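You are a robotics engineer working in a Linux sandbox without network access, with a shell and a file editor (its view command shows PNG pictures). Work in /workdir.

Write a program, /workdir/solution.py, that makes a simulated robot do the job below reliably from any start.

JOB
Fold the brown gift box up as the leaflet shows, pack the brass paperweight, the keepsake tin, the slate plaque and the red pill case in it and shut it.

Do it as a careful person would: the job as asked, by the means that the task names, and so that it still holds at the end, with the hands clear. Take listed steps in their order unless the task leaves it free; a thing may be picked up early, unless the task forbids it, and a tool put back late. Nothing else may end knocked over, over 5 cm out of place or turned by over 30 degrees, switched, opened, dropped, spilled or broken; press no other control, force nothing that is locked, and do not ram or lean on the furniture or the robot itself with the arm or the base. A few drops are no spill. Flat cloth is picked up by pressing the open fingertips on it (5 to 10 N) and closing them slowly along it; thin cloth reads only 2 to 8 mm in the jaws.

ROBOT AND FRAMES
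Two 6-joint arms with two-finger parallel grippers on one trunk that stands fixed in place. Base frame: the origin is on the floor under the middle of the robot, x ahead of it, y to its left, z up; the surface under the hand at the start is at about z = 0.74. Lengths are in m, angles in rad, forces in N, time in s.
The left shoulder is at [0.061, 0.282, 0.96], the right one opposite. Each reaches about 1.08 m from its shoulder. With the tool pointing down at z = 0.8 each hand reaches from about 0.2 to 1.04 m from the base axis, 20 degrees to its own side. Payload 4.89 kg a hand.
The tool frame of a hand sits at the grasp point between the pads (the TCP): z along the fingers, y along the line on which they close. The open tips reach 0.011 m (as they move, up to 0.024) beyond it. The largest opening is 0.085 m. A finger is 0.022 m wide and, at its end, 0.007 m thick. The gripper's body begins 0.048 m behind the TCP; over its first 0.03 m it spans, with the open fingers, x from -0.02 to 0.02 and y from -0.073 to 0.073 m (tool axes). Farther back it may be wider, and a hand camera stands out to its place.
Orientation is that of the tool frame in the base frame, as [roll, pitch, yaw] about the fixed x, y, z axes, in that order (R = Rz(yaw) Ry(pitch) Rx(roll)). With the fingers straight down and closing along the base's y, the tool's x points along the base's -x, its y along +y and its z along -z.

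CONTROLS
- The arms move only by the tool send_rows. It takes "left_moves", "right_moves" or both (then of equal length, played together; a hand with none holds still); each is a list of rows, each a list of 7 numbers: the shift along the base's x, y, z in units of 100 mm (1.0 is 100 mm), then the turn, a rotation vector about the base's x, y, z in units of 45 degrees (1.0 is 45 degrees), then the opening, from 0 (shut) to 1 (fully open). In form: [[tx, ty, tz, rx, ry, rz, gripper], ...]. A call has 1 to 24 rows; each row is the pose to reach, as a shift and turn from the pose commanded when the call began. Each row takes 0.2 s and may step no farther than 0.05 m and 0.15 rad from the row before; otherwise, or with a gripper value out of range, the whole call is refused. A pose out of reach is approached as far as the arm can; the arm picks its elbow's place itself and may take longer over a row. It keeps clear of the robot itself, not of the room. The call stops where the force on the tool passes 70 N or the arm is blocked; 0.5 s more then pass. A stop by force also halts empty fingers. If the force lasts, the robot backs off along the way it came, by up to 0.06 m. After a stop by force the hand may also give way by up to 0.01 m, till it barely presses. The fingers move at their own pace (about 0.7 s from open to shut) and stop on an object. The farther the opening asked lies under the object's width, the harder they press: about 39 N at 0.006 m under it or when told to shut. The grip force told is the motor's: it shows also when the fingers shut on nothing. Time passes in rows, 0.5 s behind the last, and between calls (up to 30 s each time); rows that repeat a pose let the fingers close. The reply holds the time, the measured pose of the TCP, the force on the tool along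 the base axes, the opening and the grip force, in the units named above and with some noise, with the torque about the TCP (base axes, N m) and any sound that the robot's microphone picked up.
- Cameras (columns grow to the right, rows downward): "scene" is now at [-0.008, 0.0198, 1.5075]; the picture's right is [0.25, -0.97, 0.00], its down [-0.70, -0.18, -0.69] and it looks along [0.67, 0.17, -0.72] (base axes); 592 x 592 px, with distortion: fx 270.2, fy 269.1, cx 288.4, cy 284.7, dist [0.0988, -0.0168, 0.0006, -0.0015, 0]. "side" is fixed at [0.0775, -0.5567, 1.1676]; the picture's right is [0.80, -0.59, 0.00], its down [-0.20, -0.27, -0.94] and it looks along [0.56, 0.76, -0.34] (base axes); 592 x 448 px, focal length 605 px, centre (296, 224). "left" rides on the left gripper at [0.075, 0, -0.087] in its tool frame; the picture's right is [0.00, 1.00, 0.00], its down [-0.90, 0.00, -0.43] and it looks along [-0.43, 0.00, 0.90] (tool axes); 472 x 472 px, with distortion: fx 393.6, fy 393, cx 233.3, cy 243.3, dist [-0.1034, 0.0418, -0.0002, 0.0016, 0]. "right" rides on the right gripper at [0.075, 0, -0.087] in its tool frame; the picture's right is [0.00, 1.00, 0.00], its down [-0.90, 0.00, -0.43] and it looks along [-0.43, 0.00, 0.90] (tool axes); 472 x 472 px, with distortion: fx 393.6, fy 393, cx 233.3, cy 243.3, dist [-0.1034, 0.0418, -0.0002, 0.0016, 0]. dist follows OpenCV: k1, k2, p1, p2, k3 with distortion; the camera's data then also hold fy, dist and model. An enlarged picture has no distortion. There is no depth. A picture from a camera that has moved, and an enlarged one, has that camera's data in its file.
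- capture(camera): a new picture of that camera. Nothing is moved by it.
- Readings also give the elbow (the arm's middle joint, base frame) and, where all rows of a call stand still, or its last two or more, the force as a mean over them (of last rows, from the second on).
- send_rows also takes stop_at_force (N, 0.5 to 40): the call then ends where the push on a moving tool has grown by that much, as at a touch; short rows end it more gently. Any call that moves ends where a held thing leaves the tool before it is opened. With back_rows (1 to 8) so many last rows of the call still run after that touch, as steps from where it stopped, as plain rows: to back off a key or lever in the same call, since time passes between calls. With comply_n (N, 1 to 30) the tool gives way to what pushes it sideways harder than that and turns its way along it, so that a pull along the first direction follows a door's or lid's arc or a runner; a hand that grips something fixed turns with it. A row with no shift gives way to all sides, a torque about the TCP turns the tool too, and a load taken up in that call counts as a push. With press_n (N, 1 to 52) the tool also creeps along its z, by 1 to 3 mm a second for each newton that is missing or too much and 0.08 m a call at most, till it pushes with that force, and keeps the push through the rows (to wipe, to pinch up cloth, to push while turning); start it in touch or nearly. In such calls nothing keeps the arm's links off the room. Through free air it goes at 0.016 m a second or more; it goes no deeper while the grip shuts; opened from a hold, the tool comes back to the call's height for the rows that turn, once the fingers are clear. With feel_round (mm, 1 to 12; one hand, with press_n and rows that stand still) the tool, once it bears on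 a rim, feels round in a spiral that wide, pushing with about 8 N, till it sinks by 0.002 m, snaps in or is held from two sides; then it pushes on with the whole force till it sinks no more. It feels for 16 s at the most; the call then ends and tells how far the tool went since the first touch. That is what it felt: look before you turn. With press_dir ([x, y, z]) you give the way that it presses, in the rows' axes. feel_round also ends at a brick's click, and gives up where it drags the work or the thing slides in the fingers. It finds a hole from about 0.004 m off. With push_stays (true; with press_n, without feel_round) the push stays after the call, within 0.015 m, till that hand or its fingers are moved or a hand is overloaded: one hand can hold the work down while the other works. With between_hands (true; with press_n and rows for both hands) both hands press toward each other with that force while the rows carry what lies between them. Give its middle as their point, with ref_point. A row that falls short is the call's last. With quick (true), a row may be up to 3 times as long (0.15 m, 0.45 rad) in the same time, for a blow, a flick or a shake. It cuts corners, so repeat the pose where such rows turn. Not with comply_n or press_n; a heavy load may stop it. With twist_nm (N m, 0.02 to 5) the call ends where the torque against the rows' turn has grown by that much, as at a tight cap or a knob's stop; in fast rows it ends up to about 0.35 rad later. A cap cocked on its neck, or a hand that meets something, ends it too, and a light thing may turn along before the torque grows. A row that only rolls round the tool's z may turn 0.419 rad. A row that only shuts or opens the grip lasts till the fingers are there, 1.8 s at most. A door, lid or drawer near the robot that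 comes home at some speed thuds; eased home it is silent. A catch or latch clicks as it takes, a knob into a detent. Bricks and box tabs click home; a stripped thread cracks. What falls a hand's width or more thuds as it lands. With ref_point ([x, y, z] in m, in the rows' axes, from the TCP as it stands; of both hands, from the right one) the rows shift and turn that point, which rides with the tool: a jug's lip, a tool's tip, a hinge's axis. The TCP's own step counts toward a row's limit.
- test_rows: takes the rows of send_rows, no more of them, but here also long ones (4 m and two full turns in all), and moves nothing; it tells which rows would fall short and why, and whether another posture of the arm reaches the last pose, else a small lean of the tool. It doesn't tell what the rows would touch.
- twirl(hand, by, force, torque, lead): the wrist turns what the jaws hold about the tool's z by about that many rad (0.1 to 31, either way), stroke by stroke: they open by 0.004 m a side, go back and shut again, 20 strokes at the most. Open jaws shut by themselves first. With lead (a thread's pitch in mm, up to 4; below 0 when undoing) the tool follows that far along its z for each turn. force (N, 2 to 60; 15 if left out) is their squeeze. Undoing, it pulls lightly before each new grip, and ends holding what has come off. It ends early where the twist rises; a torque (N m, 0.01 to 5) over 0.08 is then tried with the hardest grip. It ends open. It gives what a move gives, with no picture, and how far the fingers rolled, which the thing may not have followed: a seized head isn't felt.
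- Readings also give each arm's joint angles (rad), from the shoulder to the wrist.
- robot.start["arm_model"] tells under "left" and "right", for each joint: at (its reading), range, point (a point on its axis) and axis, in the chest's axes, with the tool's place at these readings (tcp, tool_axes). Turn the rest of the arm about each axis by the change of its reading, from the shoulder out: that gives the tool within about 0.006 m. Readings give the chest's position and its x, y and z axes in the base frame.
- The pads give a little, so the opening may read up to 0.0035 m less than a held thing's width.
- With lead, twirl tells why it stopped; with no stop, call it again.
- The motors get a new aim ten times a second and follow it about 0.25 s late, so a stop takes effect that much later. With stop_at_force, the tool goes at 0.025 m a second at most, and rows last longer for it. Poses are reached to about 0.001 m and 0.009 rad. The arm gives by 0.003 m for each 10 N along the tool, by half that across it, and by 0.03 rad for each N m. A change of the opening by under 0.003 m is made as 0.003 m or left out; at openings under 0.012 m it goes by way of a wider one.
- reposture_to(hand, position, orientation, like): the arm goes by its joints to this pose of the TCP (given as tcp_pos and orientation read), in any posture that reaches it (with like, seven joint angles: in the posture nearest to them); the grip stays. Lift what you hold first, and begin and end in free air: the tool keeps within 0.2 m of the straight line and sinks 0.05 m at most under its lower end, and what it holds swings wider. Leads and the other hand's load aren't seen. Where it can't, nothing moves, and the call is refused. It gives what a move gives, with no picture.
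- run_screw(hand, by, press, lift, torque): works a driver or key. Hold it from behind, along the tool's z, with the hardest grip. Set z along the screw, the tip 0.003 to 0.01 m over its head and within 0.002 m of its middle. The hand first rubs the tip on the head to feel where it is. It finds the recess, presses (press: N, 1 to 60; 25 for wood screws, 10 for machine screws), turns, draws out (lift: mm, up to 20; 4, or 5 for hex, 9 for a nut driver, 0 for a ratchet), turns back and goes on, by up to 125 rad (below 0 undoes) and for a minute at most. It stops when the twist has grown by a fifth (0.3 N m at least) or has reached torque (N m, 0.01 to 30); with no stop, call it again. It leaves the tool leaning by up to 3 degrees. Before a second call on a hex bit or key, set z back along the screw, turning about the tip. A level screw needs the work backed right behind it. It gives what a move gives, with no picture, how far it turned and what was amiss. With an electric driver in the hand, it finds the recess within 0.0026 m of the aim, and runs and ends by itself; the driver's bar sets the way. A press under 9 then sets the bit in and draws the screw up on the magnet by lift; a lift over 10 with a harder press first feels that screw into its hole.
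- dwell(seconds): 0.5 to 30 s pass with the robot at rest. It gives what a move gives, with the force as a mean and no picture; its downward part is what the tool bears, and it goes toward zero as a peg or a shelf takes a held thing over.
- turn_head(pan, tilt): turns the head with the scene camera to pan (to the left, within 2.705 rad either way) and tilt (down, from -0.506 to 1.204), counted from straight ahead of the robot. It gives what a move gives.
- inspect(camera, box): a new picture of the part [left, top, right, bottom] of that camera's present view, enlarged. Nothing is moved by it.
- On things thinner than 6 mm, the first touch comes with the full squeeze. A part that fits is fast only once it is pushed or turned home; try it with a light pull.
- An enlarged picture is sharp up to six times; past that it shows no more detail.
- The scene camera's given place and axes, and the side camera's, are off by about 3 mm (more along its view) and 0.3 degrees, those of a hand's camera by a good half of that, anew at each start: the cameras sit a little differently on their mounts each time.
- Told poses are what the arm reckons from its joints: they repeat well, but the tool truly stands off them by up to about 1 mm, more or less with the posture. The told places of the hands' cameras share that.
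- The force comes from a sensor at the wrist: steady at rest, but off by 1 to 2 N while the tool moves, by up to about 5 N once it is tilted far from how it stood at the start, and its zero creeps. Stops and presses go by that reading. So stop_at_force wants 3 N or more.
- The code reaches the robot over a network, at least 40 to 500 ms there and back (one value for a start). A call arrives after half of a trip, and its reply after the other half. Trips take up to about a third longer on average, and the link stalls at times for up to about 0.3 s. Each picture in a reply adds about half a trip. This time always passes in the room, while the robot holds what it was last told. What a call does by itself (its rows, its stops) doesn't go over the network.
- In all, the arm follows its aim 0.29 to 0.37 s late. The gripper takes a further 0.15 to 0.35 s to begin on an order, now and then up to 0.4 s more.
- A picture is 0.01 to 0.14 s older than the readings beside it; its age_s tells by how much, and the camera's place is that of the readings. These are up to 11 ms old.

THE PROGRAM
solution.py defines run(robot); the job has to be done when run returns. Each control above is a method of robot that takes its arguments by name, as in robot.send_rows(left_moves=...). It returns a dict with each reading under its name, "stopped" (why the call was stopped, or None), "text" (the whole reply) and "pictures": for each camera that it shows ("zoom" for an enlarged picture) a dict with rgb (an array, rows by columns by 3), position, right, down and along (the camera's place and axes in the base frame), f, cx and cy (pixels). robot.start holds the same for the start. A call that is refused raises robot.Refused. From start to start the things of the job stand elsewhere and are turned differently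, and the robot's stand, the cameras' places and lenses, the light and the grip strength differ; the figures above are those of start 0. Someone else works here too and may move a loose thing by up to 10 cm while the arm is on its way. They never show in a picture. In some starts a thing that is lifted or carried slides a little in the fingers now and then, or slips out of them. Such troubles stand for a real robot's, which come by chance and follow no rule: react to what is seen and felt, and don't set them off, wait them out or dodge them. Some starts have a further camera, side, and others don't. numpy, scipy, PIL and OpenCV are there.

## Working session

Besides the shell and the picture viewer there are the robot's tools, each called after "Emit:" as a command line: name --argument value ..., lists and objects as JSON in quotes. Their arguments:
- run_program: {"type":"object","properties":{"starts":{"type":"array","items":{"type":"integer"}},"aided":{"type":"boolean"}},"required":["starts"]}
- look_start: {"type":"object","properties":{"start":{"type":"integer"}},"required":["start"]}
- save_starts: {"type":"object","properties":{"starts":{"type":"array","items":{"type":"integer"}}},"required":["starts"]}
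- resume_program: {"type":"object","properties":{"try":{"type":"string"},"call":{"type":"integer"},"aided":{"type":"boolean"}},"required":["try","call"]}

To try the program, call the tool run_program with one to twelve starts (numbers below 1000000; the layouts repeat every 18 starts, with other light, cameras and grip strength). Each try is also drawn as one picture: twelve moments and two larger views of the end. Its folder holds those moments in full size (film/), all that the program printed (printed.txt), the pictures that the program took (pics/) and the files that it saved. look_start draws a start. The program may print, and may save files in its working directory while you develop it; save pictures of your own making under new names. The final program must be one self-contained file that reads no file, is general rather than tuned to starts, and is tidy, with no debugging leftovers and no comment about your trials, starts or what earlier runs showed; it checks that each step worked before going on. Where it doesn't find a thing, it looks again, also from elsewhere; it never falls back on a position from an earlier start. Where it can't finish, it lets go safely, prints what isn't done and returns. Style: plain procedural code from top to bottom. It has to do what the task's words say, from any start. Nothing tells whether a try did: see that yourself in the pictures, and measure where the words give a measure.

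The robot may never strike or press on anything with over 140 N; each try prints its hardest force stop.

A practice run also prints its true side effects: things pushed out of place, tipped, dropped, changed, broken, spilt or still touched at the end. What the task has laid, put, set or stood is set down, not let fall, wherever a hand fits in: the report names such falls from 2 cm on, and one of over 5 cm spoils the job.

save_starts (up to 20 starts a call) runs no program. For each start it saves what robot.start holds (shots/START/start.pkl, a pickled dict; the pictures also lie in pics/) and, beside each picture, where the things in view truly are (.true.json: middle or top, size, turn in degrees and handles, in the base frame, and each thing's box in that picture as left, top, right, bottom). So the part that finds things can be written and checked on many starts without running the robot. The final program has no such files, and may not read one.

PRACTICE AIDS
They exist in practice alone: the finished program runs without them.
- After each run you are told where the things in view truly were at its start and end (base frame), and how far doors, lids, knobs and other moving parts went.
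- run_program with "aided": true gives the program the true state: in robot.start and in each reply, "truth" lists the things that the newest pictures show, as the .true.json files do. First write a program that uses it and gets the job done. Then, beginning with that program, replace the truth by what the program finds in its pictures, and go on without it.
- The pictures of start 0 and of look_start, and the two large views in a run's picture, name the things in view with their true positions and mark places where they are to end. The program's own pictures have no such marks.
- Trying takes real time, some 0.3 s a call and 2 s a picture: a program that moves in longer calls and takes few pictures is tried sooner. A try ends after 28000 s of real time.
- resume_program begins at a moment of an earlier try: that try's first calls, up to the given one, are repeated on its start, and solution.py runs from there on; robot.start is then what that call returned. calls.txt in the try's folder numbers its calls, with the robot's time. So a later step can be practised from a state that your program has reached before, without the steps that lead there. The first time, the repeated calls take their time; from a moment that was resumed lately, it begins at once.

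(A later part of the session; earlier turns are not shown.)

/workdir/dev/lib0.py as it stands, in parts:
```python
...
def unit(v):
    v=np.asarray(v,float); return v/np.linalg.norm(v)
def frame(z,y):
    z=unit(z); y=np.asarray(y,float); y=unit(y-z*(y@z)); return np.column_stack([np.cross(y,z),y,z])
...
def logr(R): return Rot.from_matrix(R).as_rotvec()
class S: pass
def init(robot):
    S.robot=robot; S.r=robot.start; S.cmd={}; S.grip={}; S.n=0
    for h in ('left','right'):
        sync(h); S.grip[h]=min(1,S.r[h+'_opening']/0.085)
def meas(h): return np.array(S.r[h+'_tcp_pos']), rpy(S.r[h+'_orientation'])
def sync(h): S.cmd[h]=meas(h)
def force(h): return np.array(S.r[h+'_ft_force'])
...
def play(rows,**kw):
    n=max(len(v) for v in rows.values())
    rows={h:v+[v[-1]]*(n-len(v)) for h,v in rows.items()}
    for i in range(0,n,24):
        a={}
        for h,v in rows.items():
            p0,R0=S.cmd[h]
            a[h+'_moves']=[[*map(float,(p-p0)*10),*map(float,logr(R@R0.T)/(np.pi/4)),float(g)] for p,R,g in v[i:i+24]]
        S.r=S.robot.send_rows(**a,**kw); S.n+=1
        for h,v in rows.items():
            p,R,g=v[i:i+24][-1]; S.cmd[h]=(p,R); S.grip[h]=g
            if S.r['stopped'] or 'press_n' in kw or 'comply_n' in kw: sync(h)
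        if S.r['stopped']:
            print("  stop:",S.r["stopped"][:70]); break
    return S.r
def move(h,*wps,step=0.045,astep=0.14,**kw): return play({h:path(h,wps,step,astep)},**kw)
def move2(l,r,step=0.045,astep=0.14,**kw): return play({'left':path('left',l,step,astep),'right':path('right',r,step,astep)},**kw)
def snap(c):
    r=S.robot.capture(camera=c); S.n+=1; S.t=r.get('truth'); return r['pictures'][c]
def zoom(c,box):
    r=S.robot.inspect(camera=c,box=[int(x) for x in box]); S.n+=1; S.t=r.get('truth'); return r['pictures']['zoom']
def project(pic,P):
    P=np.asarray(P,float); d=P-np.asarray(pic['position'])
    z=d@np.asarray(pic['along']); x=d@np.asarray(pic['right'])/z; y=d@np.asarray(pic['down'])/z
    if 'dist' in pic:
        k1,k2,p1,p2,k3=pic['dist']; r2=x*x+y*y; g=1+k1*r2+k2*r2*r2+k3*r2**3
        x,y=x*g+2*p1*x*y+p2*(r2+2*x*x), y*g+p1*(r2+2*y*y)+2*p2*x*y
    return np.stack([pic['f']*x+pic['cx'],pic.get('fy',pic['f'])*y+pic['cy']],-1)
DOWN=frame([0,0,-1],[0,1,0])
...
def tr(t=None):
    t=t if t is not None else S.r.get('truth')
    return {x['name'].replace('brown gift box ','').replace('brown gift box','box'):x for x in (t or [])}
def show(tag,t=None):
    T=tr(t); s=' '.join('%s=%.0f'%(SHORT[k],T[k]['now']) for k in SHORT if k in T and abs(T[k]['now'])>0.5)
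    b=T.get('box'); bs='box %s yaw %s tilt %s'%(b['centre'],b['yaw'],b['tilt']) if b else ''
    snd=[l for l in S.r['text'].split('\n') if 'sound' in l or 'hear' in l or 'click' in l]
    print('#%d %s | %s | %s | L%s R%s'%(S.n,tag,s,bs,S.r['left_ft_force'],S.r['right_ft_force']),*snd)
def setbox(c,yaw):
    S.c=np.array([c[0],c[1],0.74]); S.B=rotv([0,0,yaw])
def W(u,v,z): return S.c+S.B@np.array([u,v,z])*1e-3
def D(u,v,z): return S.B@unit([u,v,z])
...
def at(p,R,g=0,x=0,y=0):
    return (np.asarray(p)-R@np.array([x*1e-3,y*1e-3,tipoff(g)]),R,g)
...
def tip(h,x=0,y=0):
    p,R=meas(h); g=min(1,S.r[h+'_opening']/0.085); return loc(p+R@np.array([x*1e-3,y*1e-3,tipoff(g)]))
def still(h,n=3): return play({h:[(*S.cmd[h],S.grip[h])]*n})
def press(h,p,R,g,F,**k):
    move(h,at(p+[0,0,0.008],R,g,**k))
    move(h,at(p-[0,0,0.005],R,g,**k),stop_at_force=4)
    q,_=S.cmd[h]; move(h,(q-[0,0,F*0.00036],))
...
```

Emit:
run_program --starts '[0]' --aided true

```text
start 0: the program ran to its end; ended at 48 s after 36 calls; force stops 0; side effects: gift box is still touched; picture: runs/008_start0/film.png
truly, at the start (base frame, m): brown gift box middle [0.558, 0.298, 0.741], turned 0.0 degrees; brass paperweight middle [0.7, 0.043, 0.748], turned -29.0 degrees; brown gift box inside top [0.558, 0.299, 0.743], turned 0.0 degrees; keepsake tin middle [0.687, -0.137, 0.749], turned -60.0 degrees; slate plaque middle [0.575, -0.097, 0.748], turned 113.0 degrees; red pill case middle [0.859, 0.092, 0.748], turned -58.0 degrees; brown gift box front wall middle [0.557, 0.195, 0.741], turned to -0.0 degrees (shut 90.0, open 0.0); brown gift box back wall middle [0.559, 0.4, 0.741], turned to -0.0 degrees (shut 90.0, open 0.0); brown gift box right side middle [0.67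, 0.297, 0.741], turned to -0.0 degrees (shut 90.0, open 0.0); brown gift box left side middle [0.446, 0.298, 0.741], turned to -0.0 degrees (shut 90.0, open 0.0); brown gift box wall top middle [0.557, 0.167, 0.741], turned to -0.0 degrees (shut 90.0, open 0.0); brown gift box right front ear middle [0.67, 0.195, 0.741], turned to -0.0 degrees (shut 90.0, open 0.0); brown gift box left front ear middle [0.445, 0.196, 0.741], turned to -0.0 degrees (shut 90.0, open 0.0); brown gift box inner wall middle [0.557, 0.138, 0.741], turned to -0.0 degrees (shut 90.0, open 0.0); brown gift box right back ear middle [0.671, 0.399, 0.741], turned to 0.0 degrees (shut 90.0, open 0.0); brown gift box left back ear middle [0.447, 0.4, 0.741], turned to 0.0 degrees (shut 90.0, open 0.0)
truly, at the end (base frame, m): brown gift box middle [0.56, 0.298, 0.741], turned 0.0 degrees; brass paperweight middle [0.7, 0.043, 0.748], turned -29.0 degrees; brown gift box inside top [0.56, 0.3, 0.743], turned 0.0 degrees; keepsake tin middle [0.687, -0.137, 0.749], turned -60.0 degrees; slate plaque middle [0.575, -0.097, 0.748], turned 113.0 degrees; red pill case middle [0.859, 0.092, 0.748], turned -58.0 degrees; brown gift box left side middle [0.448, 0.299, 0.742], turned to -0.0 degrees (shut 90.0, open 0.0); brown gift box back wall middle [0.561, 0.4, 0.741], turned to 0.0 degrees (shut 90.0, open 0.0); brown gift box left front ear middle [0.447, 0.197, 0.742], turned to 0.0 degrees (shut 90.0, open 0.0); brown gift box right back ear middle [0.673, 0.399, 0.742], turned to 0.0 degrees (shut 90.0, open 0.0); brown gift box right side middle [0.672, 0.297, 0.742], turned to 0.0 degrees (shut 90.0, open 0.0); brown gift box front wall middle [0.559, 0.196, 0.742], turned to -0.0 degrees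 (shut 90.0, open 0.0); brown gift box left back ear middle [0.449, 0.401, 0.742], turned to 0.0 degrees (shut 90.0, open 0.0); brown gift box wall top middle [0.559, 0.167, 0.742], turned to -0.0 degrees (shut 90.0, open 0.0); brown gift box lid middle [0.561, 0.497, 0.742], turned to -0.0 degrees (shut 90.0, open 0.0); brown gift box right lid wing middle [0.663, 0.5, 0.741], turned to 0.0 degrees (shut 90.0, open 0.0)
truly, parts that move: brown gift box front wall turns from 90 (shut) to 0 (open) degrees: -0 at the start, -0 to -0 on the way, -0 at the end; brown gift box back wall turns from 90 (shut) to 0 (open) degrees: -0 at the start, -0 to -0 on the way, 0 at the end; brown gift box right side turns from 90 (shut) to 0 (open) degrees: -0 at the start, -0 to -0 on the way, 0 at the end; brown gift box left side turns from 90 (shut) to 0 (open) degrees: -0 at the start, -0 to 1 on the way, -0 at the end; brown gift box wall top turns from 90 (shut) to 0 (open) degrees: -0 at the start, -0 to -0 on the way, -0 at the end; brown gift box right front ear turns from 90 (shut) to 0 (open) degrees: -0 at the start, -0 to -0 on the way, -0 at the end; brown gift box left front ear turns from 90 (shut) to 0 (open) degrees: -0 at the start, -0 to -0 on the way, 0 at the end; brown gift box inner wall turns from 90 (shut) to 0 (open) degrees: -0 at the start, -0 to -0 on the way, -0 at the end
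5 held |  | box [0.558, 0.298, 0.741] yaw 0.0 tilt 0 | L[-6.5, -1.3, 31.0] R[0.4, -0.1, 0.2]
#8 xside [-140.2  -30.9    0.7] |  | box [0.559, 0.298, 0.741] yaw 0.0 tilt 0 | L[-5.5, -1.5, 30.6] R[0.5, -0.1, 1.0]
#9 in [-1.368e+02 -3.050e+01 -1.000e-01] |  | box [0.559, 0.298, 0.741] yaw 0.0 tilt 0 | L[-5.1, -1.2, 30.1] R[-2.9, -0.6, 0.6]
#10 up [-132.6  -30.4   15. ] 1.0 | LS=1 | box [0.559, 0.298, 0.741] yaw 0.0 tilt 0 | L[-5.1, -1.3, 30.9] R[0.2, -0.4, 0.4]
#11 off 1.0 | LS=1 | box [0.559, 0.298, 0.741] yaw 0.0 tilt 0 | L[-4.2, -1.2, 30.0] R[-0.1, -0.3, -0.3]
#12 flat 1.0 | LS=1 | box [0.559, 0.298, 0.741] yaw 0.0 tilt 0 | L[-4.1, -1.0, 29.7] R[1.0, -1.1, -0.4]
#15 outer [-139.5  -30.     0.6] | LS=1 | box [0.559, 0.298, 0.741] yaw 0.0 tilt 0 | L[-3.4, -1.2, 30.1] R[-0.7, 0.4, 0.7]
#16 in [-1.352e+02 -3.000e+01  1.000e-01] |  | box [0.559, 0.298, 0.741] yaw 0.0 tilt 0 | L[-3.1, -1.1, 30.1] R[-3.0, -0.5, 0.6]
#17 up [-131.7  -30.4   14.4] 0.2 |  | box [0.559, 0.298, 0.741] yaw 0.0 tilt 0 | L[-2.5, -0.8, 29.9] R[-0.2, -0.1, 0.2]
#18 off 0.2 |  | box [0.559, 0.298, 0.741] yaw 0.0 tilt 0 | L[-2.8, -0.9, 30.5] R[0.2, 0.0, -0.2]
#21 inner4 [-139.8  -30.2    1.3] |  | box [0.559, 0.298, 0.741] yaw -1.0 tilt 0 | L[-2.4, -0.9, 29.7] R[0.1, -0.3, 0.8]
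#22 in [-135.6  -30.     0.7] |  | box [0.56, 0.298, 0.741] yaw -1.0 tilt 0 | L[-2.3, -0.7, 29.6] R[-2.2, 0.3, 0.4]
#23 up [-132.3  -29.8   14.7] -0.0 |  | box [0.56, 0.298, 0.741] yaw 0.0 tilt 0 | L[-2.0, -1.1, 30.1] R[0.0, -0.8, 0.3]
#24 off -0.0 |  | box [0.56, 0.298, 0.741] yaw 0.0 tilt 0 | L[-1.7, -1.1, 29.3] R[1.1, 0.0, 0.6]
#27 inner8 [-138.2  -30.6    1.7] |  | box [0.56, 0.298, 0.741] yaw 0.0 tilt 0 | L[-1.6, -0.8, 29.8] R[0.2, -0.1, 0.9]
#28 in [-133.5  -30.3    3. ] |  | box [0.56, 0.298, 0.741] yaw 0.0 tilt 0 | L[-1.4, -0.7, 29.7] R[0.3, 0.4, 2.0]
#29 up [-131.   -30.1   15.8] -0.0 |  | box [0.56, 0.298, 0.741] yaw 0.0 tilt 0 | L[-1.6, -0.6, 29.4] R[0.9, 0.1, 0.5]
#30 off -0.0 |  | box [0.56, 0.298, 0.741] yaw 0.0 tilt 0 | L[-1.5, -0.8, 29.8] R[0.0, -0.4, 0.9]
#33 inner8 [-138.2  -30.1    1.7] |  | box [0.56, 0.298, 0.741] yaw 0.0 tilt 0 | L[-1.5, -0.9, 29.6] R[-0.1, -0.1, 0.1]
#34 in [-132.7  -29.4    2.8] |  | box [0.56, 0.298, 0.741] yaw 0.0 tilt 0 | L[-1.4, -0.9, 29.1] R[-2.0, -0.8, 3.2]
#35 up [-129.8  -29.5   15.3] -0.0 |  | box [0.56, 0.298, 0.741] yaw 0.0 tilt 0 | L[-1.7, -0.6, 29.7] R[0.4, -0.2, 0.0]
#36 off -0.0 |  | box [0.56, 0.298, 0.741] yaw 0.0 tilt 0 | L[-1.6, -0.9, 29.5] R[0.2, -1.0, 0.5]
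```

```bash
cd /workdir; cat $(ls -d runs/* | tail -1)/printed.txt | sed 's/yaw//; s/tilt 0//' | head -14
```

```text
  stop: stopped in row 1 (left hand): the force on the tool changed by as much
#5 held |  | box [0.558, 0.298, 0.741]  0.0  | L[-6.5, -1.3, 31.0] R[0.4, -0.1, 0.2]
#8 xside [-140.2  -30.9    0.7] |  | box [0.559, 0.298, 0.741]  0.0  | L[-5.5, -1.5, 30.6] R[0.5, -0.1, 1.0]
#9 in [-1.368e+02 -3.050e+01 -1.000e-01] |  | box [0.559, 0.298, 0.741]  0.0  | L[-5.1, -1.2, 30.1] R[-2.9, -0.6, 0.6]
#10 up [-132.6  -30.4   15. ] 1.0 | LS=1 | box [0.559, 0.298, 0.741]  0.0  | L[-5.1, -1.3, 30.9] R[0.2, -0.4, 0.4]
#11 off 1.0 | LS=1 | box [0.559, 0.298, 0.741]  0.0  | L[-4.2, -1.2, 30.0] R[-0.1, -0.3, -0.3]
#12 flat 1.0 | LS=1 | box [0.559, 0.298, 0.741]  0.0  | L[-4.1, -1.0, 29.7] R[1.0, -1.1, -0.4]
#15 outer [-139.5  -30.     0.6] | LS=1 | box [0.559, 0.298, 0.741]  0.0  | L[-3.4, -1.2, 30.1] R[-0.7, 0.4, 0.7]
#16 in [-1.352e+02 -3.000e+01  1.000e-01] |  | box [0.559, 0.298, 0.741]  0.0  | L[-3.1, -1.1, 30.1] R[-3.0, -0.5, 0.6]
#17 up [-131.7  -30.4   14.4] 0.2 |  | box [0.559, 0.298, 0.741]  0.0  | L[-2.5, -0.8, 29.9] R[-0.2, -0.1, 0.2]
#18 off 0.2 |  | box [0.559, 0.298, 0.741]  0.0  | L[-2.8, -0.9, 30.5] R[0.2, 0.0, -0.2]
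#21 inner4 [-139.8  -30.2    1.3] |  | box [0.559, 0.298, 0.741]  -1.0  | L[-2.4, -0.9, 29.7] R[0.1, -0.3, 0.8]
#22 in [-135.6  -30.     0.7] |  | box [0.56, 0.298, 0.741]  -1.0  | L[-2.3, -0.7, 29.6] R[-2.2, 0.3, 0.4]
#23 up [-132.3  -29.8   14.7] -0.0 |  | box [0.56, 0.298, 0.741]  0.0  | L[-2.0, -1.1, 30.1] R[0.0, -0.8, 0.3]
```

```bash
cd /workdir; sed -i 's/^class S: pass/class S: pass\nnp.set_printoptions(suppress=True,precision=3)/' dev/lib0.py
cat > dev/exp.py <<'EOF'
def run(robot):
    init(robot); setbox([0.5582,0.2977],np.radians(-0.42))
    R0=frame([0,0,-1],[1,0,0])
    if R0[1,0]<0: R0=frame([0,0,-1],[-1,0,0])
    move2([at(W(0,40,120),R0,1)],[([0.4,-0.25,0.95],DOWN,0)])
    snap('scene')
    press('left',W(0,40,3),R0,1,8)
    q,_=S.cmd['left']; move('left',(q+[-0.175,-0.17,0],),step=0.015); show('dragged')
    move('left',(q+[-0.175,-0.17,0.05],))
    b=tr()['box']; setbox(b['centre'],np.radians(b['yaw']))
    RL=frame(D(-0.3,-0.35,-1),D(-1,1,0))
    if RL[1,0]<0: RL=frame(D(-0.3,-0.35,-1),D(1,-1,0))
    move('left',at(W(30,50,60),RL,0,x=11))
    press('left',W(30,50,3),RL,0,25,x=11); show('held')
    R=frame([0.27,0.3,-1],[0,1,0]); R=frame(R[:,2],np.cross(R[:,2],[1,0,0]))
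    print(R[:,0])
    f=lambda u,z: at(W(u,-20,z),R,0,x=11)
    move('right',f(-150,80)); move('right',f(-140,-25)); show('down %s'%tip('right',11))
    robot.turn_head(pan=0.2,tilt=1.1); S.n+=1; snap('scene')
    for u in (-131,-129,-127.5):
        move('right',f(u,-25)); still('right'); show('in %s'%tip('right',11))
    for u,z in ((-127,-20),(-126,-15),(-124,-10),(-121,-5),(-118,0),(-112,4),(-106,4),(-100,4)):
        move('right',f(u,z)); show('up %s'%tip('right',11))
    snap('side')
EOF
cat dev/lib0.py dev/exp.py > solution.py
```

```text
(no output)
```

Emit:
run_program --starts '[0]' --aided true

```text
start 0: the program ran to its end; ended at 42 s after 30 calls; force stops 1, the hardest at 78 N; side effects: gift box is still touched; picture: runs/009_start0/film.png
truly, at the start (base frame, m): brown gift box middle [0.558, 0.298, 0.741], turned 0.0 degrees; brass paperweight middle [0.7, 0.043, 0.748], turned -29.0 degrees; brown gift box inside top [0.558, 0.299, 0.743], turned 0.0 degrees; keepsake tin middle [0.687, -0.137, 0.749], turned -60.0 degrees; slate plaque middle [0.575, -0.097, 0.748], turned 113.0 degrees; red pill case middle [0.859, 0.092, 0.748], turned -58.0 degrees; brown gift box front wall middle [0.557, 0.195, 0.741], turned to -0.0 degrees (shut 90.0, open 0.0); brown gift box back wall middle [0.559, 0.4, 0.741], turned to -0.0 degrees (shut 90.0, open 0.0); brown gift box right side middle [0.67, 0.297, 0.741], turned to -0.0 degrees (shut 90.0, open 0.0); brown gift box left side middle [0.446, 0.298, 0.741], turned to -0.0 degrees (shut 90.0, open 0.0); brown gift box wall top middle [0.557, 0.167, 0.741], turned to -0.0 degrees (shut 90.0, open 0.0); brown gift box right front ear middle [0.67, 0.195, 0.741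], turned to -0.0 degrees (shut 90.0, open 0.0); brown gift box left front ear middle [0.445, 0.196, 0.741], turned to -0.0 degrees (shut 90.0, open 0.0); brown gift box inner wall middle [0.557, 0.138, 0.741], turned to -0.0 degrees (shut 90.0, open 0.0); brown gift box right back ear middle [0.671, 0.399, 0.741], turned to 0.0 degrees (shut 90.0, open 0.0); brown gift box left back ear middle [0.447, 0.4, 0.741], turned to 0.0 degrees (shut 90.0, open 0.0)
truly, at the end (base frame, m): brown gift box middle [0.435, 0.159, 0.741], turned -2.0 degrees; brass paperweight middle [0.7, 0.043, 0.748], turned -29.0 degrees; brown gift box inside top [0.435, 0.161, 0.743], turned -2.0 degrees; keepsake tin middle [0.687, -0.137, 0.749], turned -60.0 degrees; slate plaque middle [0.575, -0.097, 0.748], turned 113.0 degrees; red pill case middle [0.859, 0.092, 0.748], turned -58.0 degrees; brown gift box left side middle [0.323, 0.164, 0.742], turned to 1.4 degrees (shut 90.0, open 0.0); brown gift box back wall middle [0.439, 0.261, 0.742], turned to 0.0 degrees (shut 90.0, open 0.0); brown gift box left front ear middle [0.318, 0.061, 0.742], turned to 0.0 degrees (shut 90.0, open 0.0); brown gift box right back ear middle [0.551, 0.256, 0.742], turned to 0.0 degrees (shut 90.0, open 0.0); brown gift box right side middle [0.547, 0.154, 0.742], turned to 0.0 degrees (shut 90.0, open 0.0); brown gift box left back ear middle [0.327, 0.265, 0.742], turned to 0.1 degrees (shut 90.0, open 0.0); brown gift box lid middle [0.443, 0.358, 0.742], turned to -0.0 degrees (shut 90.0, open 0.0); brown gift box front wall middle [0.43, 0.057, 0.742], turned to 0.0 degrees (shut 90.0, open 0.0); brown gift box right lid wing middle [0.545, 0.357, 0.742], turned to 0.0 degrees (shut 90.0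, open 0.0); brown gift box right front ear middle [0.542, 0.052, 0.742], turned to 0.0 degrees (shut 90.0, open 0.0)
truly, parts that move: brown gift box front wall turns from 90 (shut) to 0 (open) degrees: -0 at the start, -0 to -0 on the way, 0 at the end; brown gift box back wall turns from 90 (shut) to 0 (open) degrees: -0 at the start, -0 to -0 on the way, 0 at the end; brown gift box right side turns from 90 (shut) to 0 (open) degrees: -0 at the start, -0 to -0 on the way, 0 at the end; brown gift box left side turns from 90 (shut) to 0 (open) degrees: -0 at the start, -0 to 8.5 on the way, 1.4 at the end; brown gift box wall top turns from 90 (shut) to 0 (open) degrees: -0 at the start, -0 to -0 on the way, -0 at the end; brown gift box right front ear turns from 90 (shut) to 0 (open) degrees: -0 at the start, -0 to -0 on the way, 0 at the end; brown gift box left front ear turns from 90 (shut) to 0 (open) degrees: -0 at the start, -0 to -0 on the way, 0 at the end; brown gift box inner wall turns from 90 (shut) to 0 (open) degrees: -0 at the start, -0 to -0 on the way, -0 at the end
  stop: stopped in row 1 (left hand): the force on the tool changed by as much
#6 dragged |  | box [0.432, 0.159, 0.741] yaw -3.0 tilt 0 | L[2.1, 3.2, 7.9] R[0.2, -0.1, 0.2]
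  stop: stopped in row 1 (left hand): the force on the tool changed by as much
#11 held |  | box [0.431, 0.159, 0.741] yaw -3.0 tilt 0 | L[-4.8, 0.0, 28.2] R[-0.3, -1.0, 0.6]
[ 0.968 -0.072  0.24 ]
#13 down [-140.6  -19.5  -25.5] |  | box [0.432, 0.159, 0.741] yaw -3.0 tilt 0 | L[-4.2, -0.2, 28.0] R[-0.5, -1.2, 1.2]
#17 in [-131.8  -19.7  -25. ] |  | box [0.432, 0.159, 0.741] yaw -3.0 tilt 0 | L[-3.4, 0.3, 27.4] R[-2.7, -1.7, 0.0]
#19 in [-131.8  -19.7  -25. ] |  | box [0.432, 0.159, 0.741] yaw -3.0 tilt 0 | L[-3.3, -0.1, 27.1] R[-7.9, -2.4, 0.9]
#21 in [-131.8  -19.7  -25. ] |  | box [0.432, 0.159, 0.741] yaw -3.0 tilt 0 | L[-2.6, 0.1, 26.8] R[-11.2, -0.2, 0.9]
#22 up [-131.9  -20.2  -23.4] |  | box [0.432, 0.159, 0.741] yaw -3.0 tilt 0 | L[-2.6, -0.5, 27.0] R[-13.1, -0.2, 0.2]
#23 up [-131.9  -20.7  -19.7] |  | box [0.432, 0.159, 0.741] yaw -3.0 tilt 0 | L[-2.5, 0.2, 27.4] R[-14.6, -0.5, -7.2]
#24 up [-131.9  -20.8  -15.8] | LS=2 | box [0.432, 0.159, 0.741] yaw -3.0 tilt 0 | L[-2.5, 0.0, 26.7] R[-19.6, -0.7, -9.9]
#25 up [-131.8  -21.4  -12.7] | LS=5 | box [0.432, 0.159, 0.741] yaw -3.0 tilt 0 | L[-1.6, 0.1, 26.5] R[-26.1, -1.0, -13.7]
#26 up [-131.9  -21.5   -9.5] | LS=8 | box [0.433, 0.159, 0.741] yaw -3.0 tilt 0 | L[-1.3, 0.0, 25.9] R[-31.5, 0.4, -16.1]
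#27 up [-132.   -21.5   -9.1] | LS=8 | box [0.433, 0.159, 0.741] yaw -3.0 tilt 0 | L[-0.5, -0.2, 25.7] R[-47.4, 3.2, -21.6]
#28 up [-132.   -21.4   -9.1] | LS=8 | box [0.433, 0.159, 0.741] yaw -3.0 tilt 0 | L[0.8, 0.0, 24.8] R[-63.4, 2.2, -20.3]
  stop: stopped in row 1 (right hand): the force on the tool passed its limit 
#29 up [-131.8  -21.5   -9.1] | LS=1 | box [0.435, 0.159, 0.741] yaw -2.0 tilt 0 | L[0.5, 0.4, 6.4] R[-4.2, -2.1, 0.2]
```

```bash
cd /workdir; cat > dev/exp.py <<'EOF'
def run(robot):
    init(robot); setbox([0.5582,0.2977],np.radians(-0.42))
    R0=frame([0,0,-1],[1,0,0])
    if R0[1,0]<0: R0=frame([0,0,-1],[-1,0,0])
    move2([at(W(0,40,120),R0,1)],[([0.4,-0.25,0.95],DOWN,0)])
    robot.turn_head(pan=0.2,tilt=1.1); S.n+=1; snap('scene')
    press('left',W(0,40,3),R0,1,14)
    for k in range(3):
        b=tr()['box']; d=np.array([0.375,0.13,0])-b['centre']; d[2]=0
        q,_=S.cmd['left']; move('left',(q+d,),step=0.01); show('dragged')
    q,_=S.cmd['left']; move('left',(q+[0,0,0.05],))
    b=tr()['box']; setbox(b['centre'],np.radians(b['yaw']))
    RL=frame(D(-0.3,-0.35,-1),D(-1,1,0))
    if RL[1,0]<0: RL=frame(D(-0.3,-0.35,-1),D(1,-1,0))
    move('left',at(W(30,50,60),RL,0,x=11))
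    press('left',W(30,50,3),RL,0,25,x=11); show('held')
    R=frame([0.27,0.3,-1],[0,1,0]); R=frame(R[:,2],np.cross(R[:,2],[1,0,0]))
    f=lambda u,z: at(W(u,-20,z),R,0,x=11)
    move('right',f(-150,80)); move('right',f(-140,-25)); show('down %s'%tip('right',11))
    snap('scene')
    for u,z in ((-129,-25),(-127,-22),(-126,-18),(-124,-14),(-121,-10),(-118,-6),(-112,-2),(-106,2),(-102,6)):
        move('right',f(u,z)); still('right'); show('up %s'%tip('right',11))
        if np.linalg.norm(force('right'))>20: break
    snap('side')
EOF
cat dev/lib0.py dev/exp.py > solution.py
```

```text
(no output)
```

Emit:
run_program --starts '[0]' --aided true

```text
start 0: the program ran to its end; ended at 53 s after 37 calls; force stops 0; side effects: gift box is still touched; gift box left side is still touched; picture: runs/010_start0/film.png
truly, at the start (base frame, m): brown gift box middle [0.558, 0.298, 0.741], turned 0.0 degrees; brass paperweight middle [0.7, 0.043, 0.748], turned -29.0 degrees; brown gift box inside top [0.558, 0.299, 0.743], turned 0.0 degrees; keepsake tin middle [0.687, -0.137, 0.749], turned -60.0 degrees; slate plaque middle [0.575, -0.097, 0.748], turned 113.0 degrees; red pill case middle [0.859, 0.092, 0.748], turned -58.0 degrees; brown gift box front wall middle [0.557, 0.195, 0.741], turned to -0.0 degrees (shut 90.0, open 0.0); brown gift box back wall middle [0.559, 0.4, 0.741], turned to -0.0 degrees (shut 90.0, open 0.0); brown gift box right side middle [0.67, 0.297, 0.741], turned to -0.0 degrees (shut 90.0, open 0.0); brown gift box left side middle [0.446, 0.298, 0.741], turned to -0.0 degrees (shut 90.0, open 0.0); brown gift box wall top middle [0.557, 0.167, 0.741], turned to -0.0 degrees (shut 90.0, open 0.0);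 brown gift box right front ear middle [0.67, 0.195, 0.741], turned to -0.0 degrees (shut 90.0, open 0.0); brown gift box left front ear middle [0.445, 0.196, 0.741], turned to -0.0 degrees (shut 90.0, open 0.0); brown gift box inner wall middle [0.557, 0.138, 0.741], turned to -0.0 degrees (shut 90.0, open 0.0); brown gift box right back ear middle [0.671, 0.399, 0.741], turned to 0.0 degrees (shut 90.0, open 0.0); brown gift box left back ear middle [0.447, 0.4, 0.741], turned to 0.0 degrees (shut 90.0, open 0.0)
truly, at the end (base frame, m): brown gift box middle [0.382, 0.13, 0.741], turned -2.0 degrees; brass paperweight middle [0.7, 0.043, 0.748], turned -29.0 degrees; brown gift box inside top [0.382, 0.132, 0.743], turned -2.0 degrees; keepsake tin middle [0.687, -0.137, 0.749], turned -60.0 degrees; slate plaque middle [0.575, -0.097, 0.748], turned 113.0 degrees; red pill case middle [0.859, 0.092, 0.748], turned -58.0 degrees; brown gift box left side middle [0.279, 0.133, 0.762], turned to 51.7 degrees (shut 90.0, open 0.0); brown gift box back wall middle [0.385, 0.233, 0.742], turned to 0.0 degrees (shut 90.0, open 0.0); brown gift box left front ear middle [0.276, 0.031, 0.762], turned to 0.0 degrees (shut 90.0, open 0.0); brown gift box right back ear middle [0.497, 0.229, 0.742], turned to 0.0 degrees (shut 90.0, open 0.0); brown gift box right side middle [0.494, 0.127, 0.742], turned to 0.0 degrees (shut 90.0, open 0.0); brown gift box left back ear middle [0.282, 0.235, 0.762], turned to 0.0 degrees (shut 90.0, open 0.0); brown gift box lid middle [0.388, 0.329, 0.742], turned to -0.0 degrees (shut 90.0, open 0.0); brown gift box front wall middle [0.378, 0.028, 0.742], turned to 0.0 degrees (shut 90.0, open 0.0); brown gift box wall top middle [0.378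, -0.001, 0.742], turned to -0.0 degrees (shut 90.0, open 0.0); brown gift box right lid wing middle [0.489, 0.329, 0.742], turned to 0.0 degrees (shut 90.0, open 0.0)
truly, parts that move: brown gift box front wall turns from 90 (shut) to 0 (open) degrees: -0 at the start, -0 to -0 on the way, 0 at the end; brown gift box back wall turns from 90 (shut) to 0 (open) degrees: -0 at the start, -0 to -0 on the way, 0 at the end; brown gift box right side turns from 90 (shut) to 0 (open) degrees: -0 at the start, -0 to -0 on the way, 0 at the end; brown gift box left side turns from 90 (shut) to 0 (open) degrees: -0 at the start, -1.3 to 51.7 on the way, 51.7 at the end; brown gift box wall top turns from 90 (shut) to 0 (open) degrees: -0 at the start, -0 to -0 on the way, -0 at the end; brown gift box right front ear turns from 90 (shut) to 0 (open) degrees: -0 at the start, -0 to -0 on the way, 0 at the end; brown gift box left front ear turns from 90 (shut) to 0 (open) degrees: -0 at the start, -0 to -0 on the way, 0 at the end; brown gift box inner wall turns from 90 (shut) to 0 (open) degrees: -0 at the start, -0 to -0 on the way, -0 at the end
  stop: stopped in row 1 (left hand): the force on the tool changed by as much
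#8 dragged |  | box [0.403, 0.143, 0.741] yaw -3.0 tilt 0 | L[2.6, 3.4, 10.1] R[0.6, -0.2, 0.3]
#9 dragged |  | box [0.378, 0.13, 0.741] yaw -3.0 tilt 0 | L[3.3, 3.0, 10.1] R[0.3, -0.1, 0.5]
#10 dragged |  | box [0.376, 0.13, 0.741] yaw -3.0 tilt 0 | L[3.8, 1.4, 10.5] R[0.6, -0.3, 0.3]
  stop: stopped in row 2 (left hand): the held thing left the tool; the comman
  stop: stopped in row 1 (left hand): the force on the tool changed by as much
#15 held |  | box [0.374, 0.13, 0.741] yaw -3.0 tilt 0 | L[-4.0, 0.2, 29.0] R[1.0, -0.2, 1.1]
#17 down [-140.9  -19.4  -17.4] |  | box [0.375, 0.13, 0.741] yaw -3.0 tilt 0 | L[-3.3, -0.5, 29.0] R[-0.7, -0.4, -0.4]
#20 up [-131.4  -20.5  -17.9] | LS=-1 | box [0.376, 0.13, 0.741] yaw -3.0 tilt 0 | L[-0.9, 0.5, 27.9] R[-6.5, -2.0, 0.1]
#22 up [-130.1  -20.9  -15.5] | LS=1 | box [0.377, 0.13, 0.741] yaw -3.0 tilt 0 | L[1.7, 0.8, 27.0] R[-9.3, -3.3, -0.2]
#24 up [-129.1  -21.1  -11.3] | LS=6 | box [0.377, 0.13, 0.741] yaw -3.0 tilt 0 | L[3.0, 1.0, 27.1] R[-7.5, -3.3, -0.9]
#26 up [-127.8  -21.4   -7.8] | LS=10 | box [0.378, 0.13, 0.741] yaw -3.0 tilt 0 | L[4.5, 1.5, 26.3] R[-10.6, -4.3, -1.4]
#28 up [-126.   -21.9   -3.6] | LS=15 | box [0.379, 0.13, 0.741] yaw -2.0 tilt 0 | L[6.3, 1.8, 25.2] R[-12.2, -4.1, -1.3]
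#30 up [-123.4  -22.1    0.9] | LS=20 | box [0.38, 0.13, 0.741] yaw -2.0 tilt 0 | L[8.1, 2.3, 24.4] R[-14.4, -5.3, 0.3]
#32 up [-115.6  -20.     5.8] | LS=34 | box [0.382, 0.131, 0.741] yaw -2.0 tilt 0 | L[9.5, 2.9, 24.1] R[-10.0, -2.4, 1.9]
#34 up [-108.3  -20.1    9.9] | LS=45 | box [0.382, 0.13, 0.741] yaw -2.0 tilt 0 | L[9.2, 2.6, 24.6] R[-6.5, -2.1, 0.5]
#36 up [-104.   -20.2   13.8] | LS=52 | box [0.382, 0.13, 0.741] yaw -2.0 tilt 0 | L[8.7, 2.0, 24.6] R[-5.5, -1.5, -0.1]
```

```bash
cd /workdir
python3 - <<'EOF'
s=open('dev/lib0.py').read()
s=s.replace("""        if S.r['stopped']:
""","""        extra=[l for l in S.r['text'].split('\\n') if not l.startswith(('clock','left_','right_','chest','head','left joints','right joints','stopped'))]
        if extra: print('  note:',' / '.join(extra)[:300])
        for h in rows:
            e=np.linalg.norm(meas(h)[0]-S.cmd[h][0])
            if e>0.002+0.0004*np.linalg.norm(force(h)): print('  off',h,round(e*1e3,1)); sync(h)
        if S.r['stopped']:
""")
s=s.replace("""print("  stop:",S.r["stopped"][:70]); break""","""
            if 'as much as was asked' not in S.r['stopped']: print("  stop:",S.r["stopped"][:90])
            break""")
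s=s.replace("""    snd=[l for l in S.r['text'].split('\\n') if 'sound' in l or 'hear' in l or 'click' in l]
    print('#%d %s | %s | %s | L%s R%s'%(S.n,tag,s,bs,S.r['left_ft_force'],S.r['right_ft_force']),*snd)""","""    print(('#%d %s |%s|%s|L%s R%s'%(S.n,tag,s,bs,S.r['left_ft_force'],S.r['right_ft_force'])).replace(', ',','))""")
s=s.replace("bs='box %s yaw %s tilt %s'%(b['centre'],b['yaw'],b['tilt'])","bs='%s y%.0f t%s'%([round(x*1e3) for x in b['centre']],b['yaw'],b['tilt'])")
open('dev/lib0.py','w').write(s)
EOF
cat > dev/exp.py <<'EOF'
def run(robot):
    init(robot); setbox([0.5582,0.2977],np.radians(-0.42))
    RL=frame(D(-0.15,-0.3,-1),D(1,0,0))
    if RL[1,0]<0: RL=frame(D(-0.15,-0.3,-1),D(-1,0,0))
    move2([at(W(125,20,120),RL,0,x=11)],[at(W(-142,0,150),DOWN,0,x=-11)])
    snap('side')
    press('left',W(125,20,3),RL,0,15,x=11); show('held')
    def tilt(t): return frame(D(np.sin(np.radians(t)),0,-np.cos(np.radians(t))),D(1,0,0))
    tr_=[('xside',DOWN,0,dict(x=-11),1.5,0.3),('xside',DOWN,0,dict(x=-11),3,0.3),('outer',tilt(0),0,dict(y=7),2,0.3),('inner3',tilt(3),1,dict(y=-42.5),2,0.4)]
    for name,R,g,k,push,z0 in tr_:
        du=(tr()['box']['centre'][0]-0.558)*1e3
        f=lambda u,z: at(W(u+du,0,z),R,g,**k)
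        move('right',f(-142,40)); move('right',f(-140,z0)); show(name+' %s'%tip('right',**k))
        move('right',f(-136.3+push,z0)); show('in %s'%tip('right',**k))
        move('right',f(-136.2+push,z0+4),f(-136+push,z0+10),f(-135.6+push,z0+16),f(-135.2+push,z0+22)); show('up %s'%(tip('right',**k)))
        S.r=robot.dwell(seconds=2); S.n+=1; show('later')
        move('right',f(-145,z0+22))
EOF
cat dev/lib0.py dev/exp.py > solution.py
```

```text
(no output)
```

Emit:
run_program --starts '[0]' --aided true

```text
start 0: the program ran to its end; ended at 45 s after 29 calls; force stops 0; side effects: none; picture: runs/011_start0/film.png
truly, at the start (base frame, m): brown gift box middle [0.558, 0.298, 0.741], turned 0.0 degrees; brass paperweight middle [0.7, 0.043, 0.748], turned -29.0 degrees; brown gift box inside top [0.558, 0.299, 0.743], turned 0.0 degrees; keepsake tin middle [0.687, -0.137, 0.749], turned -60.0 degrees; slate plaque middle [0.575, -0.097, 0.748], turned 113.0 degrees; red pill case middle [0.859, 0.092, 0.748], turned -58.0 degrees; brown gift box front wall middle [0.557, 0.195, 0.741], turned to -0.0 degrees (shut 90.0, open 0.0); brown gift box back wall middle [0.559, 0.4, 0.741], turned to -0.0 degrees (shut 90.0, open 0.0); brown gift box right side middle [0.67, 0.297, 0.741], turned to -0.0 degrees (shut 90.0, open 0.0); brown gift box left side middle [0.446, 0.298, 0.741], turned to -0.0 degrees (shut 90.0, open 0.0); brown gift box wall top middle [0.557, 0.167, 0.741], turned to -0.0 degrees (shut 90.0, open 0.0); brown gift box right front ear middle [0.67, 0.195, 0.741], turned to -0.0 degrees (shut 90.0, open 0.0); brown gift box left front ear middle [0.445, 0.196, 0.741], turned to -0.0 degrees (shut 90.0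, open 0.0); brown gift box inner wall middle [0.557, 0.138, 0.741], turned to -0.0 degrees (shut 90.0, open 0.0); brown gift box right back ear middle [0.671, 0.399, 0.741], turned to 0.0 degrees (shut 90.0, open 0.0); brown gift box left back ear middle [0.447, 0.4, 0.741], turned to 0.0 degrees (shut 90.0, open 0.0)
truly, at the end (base frame, m): brown gift box middle [0.57, 0.299, 0.742], turned 1.0 degrees; brass paperweight middle [0.7, 0.043, 0.748], turned -29.0 degrees; brown gift box inside top [0.57, 0.301, 0.743], turned 1.0 degrees; keepsake tin middle [0.687, -0.137, 0.749], turned -60.0 degrees; slate plaque middle [0.575, -0.097, 0.748], turned 113.0 degrees; red pill case middle [0.859, 0.092, 0.748], turned -58.0 degrees; brown gift box left side middle [0.457, 0.298, 0.742], turned to -0.0 degrees (shut 90.0, open 0.0); brown gift box right side middle [0.682, 0.3, 0.742], turned to -0.0 degrees (shut 90.0, open 0.0); brown gift box right back ear middle [0.68, 0.402, 0.742], turned to 0.0 degrees (shut 90.0, open 0.0); brown gift box left back ear middle [0.456, 0.4, 0.742], turned to 0.0 degrees (shut 90.0, open 0.0); brown gift box left front ear middle [0.459, 0.195, 0.742], turned to 0.0 degrees (shut 90.0, open 0.0); brown gift box right front ear middle [0.683, 0.198, 0.742], turned to 0.0 degrees (shut 90.0, open 0.0); brown gift box back wall middle [0.568, 0.401, 0.742], turned to -0.0 degrees (shut 90.0, open 0.0); brown gift box front wall middle [0.571, 0.197, 0.742], turned to 0.0 degrees (shut 90.0, open 0.0); brown gift box wall top middle [0.571, 0.168, 0.742], turned to -0.0 degrees (shut 90.0, open 0.0); brown gift box inner wall middle [0.571, 0.139, 0.742], turned to -0.0 degrees (shut 90.0, open 0.0)
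truly, parts that move: brown gift box front wall turns from 90 (shut) to 0 (open) degrees: -0 at the start, -0 to -0 on the way, 0 at the end; brown gift box back wall turns from 90 (shut) to 0 (open) degrees: -0 at the start, -0 to -0 on the way, -0 at the end; brown gift box right side turns from 90 (shut) to 0 (open) degrees: -0 at the start, -0 to -0 on the way, -0 at the end; brown gift box left side turns from 90 (shut) to 0 (open) degrees: -0 at the start, -0 to -0 on the way, -0 at the end; brown gift box wall top turns from 90 (shut) to 0 (open) degrees: -0 at the start, -0 to -0 on the way, -0 at the end; brown gift box right front ear turns from 90 (shut) to 0 (open) degrees: -0 at the start, -0 to -0 on the way, 0 at the end; brown gift box left front ear turns from 90 (shut) to 0 (open) degrees: -0 at the start, -0 to -0 on the way, 0 at the end; brown gift box inner wall turns from 90 (shut) to 0 (open) degrees: -0 at the start, -0 to -0 on the way, -0 at the end
  note: left hand out of reach, approached as far as the arm can: row 3 (row 3: the arm would meet the other arm; short by 0.018 m and 0.0 rad)
  off left 18.1
  note: left hand out of reach, approached as far as the arm can: row 1 (row 1: the arm would meet the other arm; short by 0.031 m and 0.0 rad)
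  off left 31.4
  note: left hand out of reach, approached as far as the arm can: row 1 (row 1: the arm would meet the other arm; short by 0.005 m and 0.0 rad)
  off left 5.4
#5 held ||[558,298,741] y0 t0|L[0.2,-0.1,0.8] R[-0.1,-0.4,0.9]
#7 xside [-139.3   -0.     1.1] ||[558,298,741] y0 t0|L[0.3,0.1,1.0] R[0.1,-0.2,0.7]
#8 in [-134.9    0.1    0.6] ||[561,298,742] y0 t0|L[0.6,0.5,1.1] R[0.1,0.4,0.2]
#9 up [-133.3    0.1   22.6] ||[561,298,742] y0 t0|L[0.4,0.5,0.8] R[0.8,0.3,0.2]
#10 later ||[561,298,742] y0 t0|L[0.1,0.2,0.8] R[0.6,-0.2,-0.1]
#13 xside [-136.7    0.3    0.8] ||[561,298,742] y0 t0|L[0.5,-0.3,0.9] R[-0.3,0.1,0.7]
#14 in [-130.2    0.     0.6] ||[565,298,742] y0 t0|L[0.4,0.0,0.6] R[0.1,-0.6,0.0]
#15 up [-129.4    0.4   22.5] ||[565,298,742] y0 t0|L[0.7,-0.1,1.0] R[0.0,1.0,-0.8]
#16 later ||[565,298,742] y0 t0|L[0.4,-0.3,1.2] R[-0.4,0.8,-0.5]
#19 outer [-132.5    0.2    0.8] ||[565,298,742] y0 t0|L[0.7,-0.3,0.5] R[0.4,-0.3,0.0]
#20 in [-127.     0.8    1.2] ||[567,299,742] y1 t0|L[0.7,-0.1,1.1] R[-0.9,-0.6,2.3]
#21 up [-126.1    0.7   23. ] ||[567,299,742] y1 t0|L[0.6,-0.3,0.9] R[0.5,-0.3,0.2]
#22 later ||[567,299,742] y1 t0|L[0.6,-0.3,0.9] R[0.5,-0.3,0.5]
#25 inner3 [-130.4    0.5    1.1] ||[567,299,742] y1 t0|L[0.8,-0.3,0.7] R[0.4,-0.5,1.0]
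#26 in [-125.3    0.9    2.1] ||[570,299,742] y1 t0|L[0.7,0.0,0.5] R[-0.2,-0.3,2.6]
#27 up [-123.8    0.1   23.2] ||[570,299,742] y1 t0|L[0.5,-0.3,0.7] R[0.0,0.7,0.4]
#28 later ||[570,299,742] y1 t0|L[0.4,0.1,0.9] R[-0.3,0.3,0.4]
```

```bash
cd /workdir
cat >> dev/lib0.py <<'EOF'
def lean(du,dv,xdir):
    z=D(du,dv,-1); x=S.B@np.asarray(xdir,float); x=unit(x-z*(x@z)); return np.column_stack([x,np.cross(z,x),z])
def tn(a): return np.tan(np.radians(a))
def rebox():
    b=tr().get('box')
    if b: setbox(b['centre'],np.radians(b['yaw']))
def grid(tag):
    p=snap('side'); u=project(p,W(0,40,40)); return zoom('side',[max(0,u[0]-130),max(0,u[1]-110),min(592,u[0]+130),min(448,u[1]+85)])
EOF
cat > dev/exp.py <<'EOF'
def run(robot):
    init(robot); setbox([0.534,0.083],np.radians(-94.7))
    RL=lean(0,0,[0,-1,0]); RR=lean(0,0,[1,0,0])
    move2([at(W(-125,0,120),RL,0)],[at(W(142,0,150),RR,0,x=-11)])
    snap('scene')
    press('left',W(-125,0,3),RL,0,15); show('held')
    for push,z0,sp in [(1.5,0.3,1),(3,0.3,1),(2,0.0,0.3)]:
        du=-(tr()['box']['centre'][1]-0.083)*1e3
        f=lambda u,z: at(W(u+du,0,z),RR,0,x=-11)
        move('right',f(142,40)); move('right',f(140,z0)); show(' %s'%tip('right',-11))
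        move('right',f(136.3-push,z0)); show('in %s'%tip('right',-11))
        move('right',f(136.2-push,z0+4),f(136-push,z0+10),f(135.6-push,z0+16),f(135.2-push,z0+22),step=0.006*sp+1e-4); show('up %s'%(tip('right',-11)))
        S.r=robot.dwell(seconds=2); S.n+=1; show('later')
        move('right',f(145,z0+22))
EOF
cat dev/lib0.py dev/exp.py > solution.py
```

```text
(no output)
```

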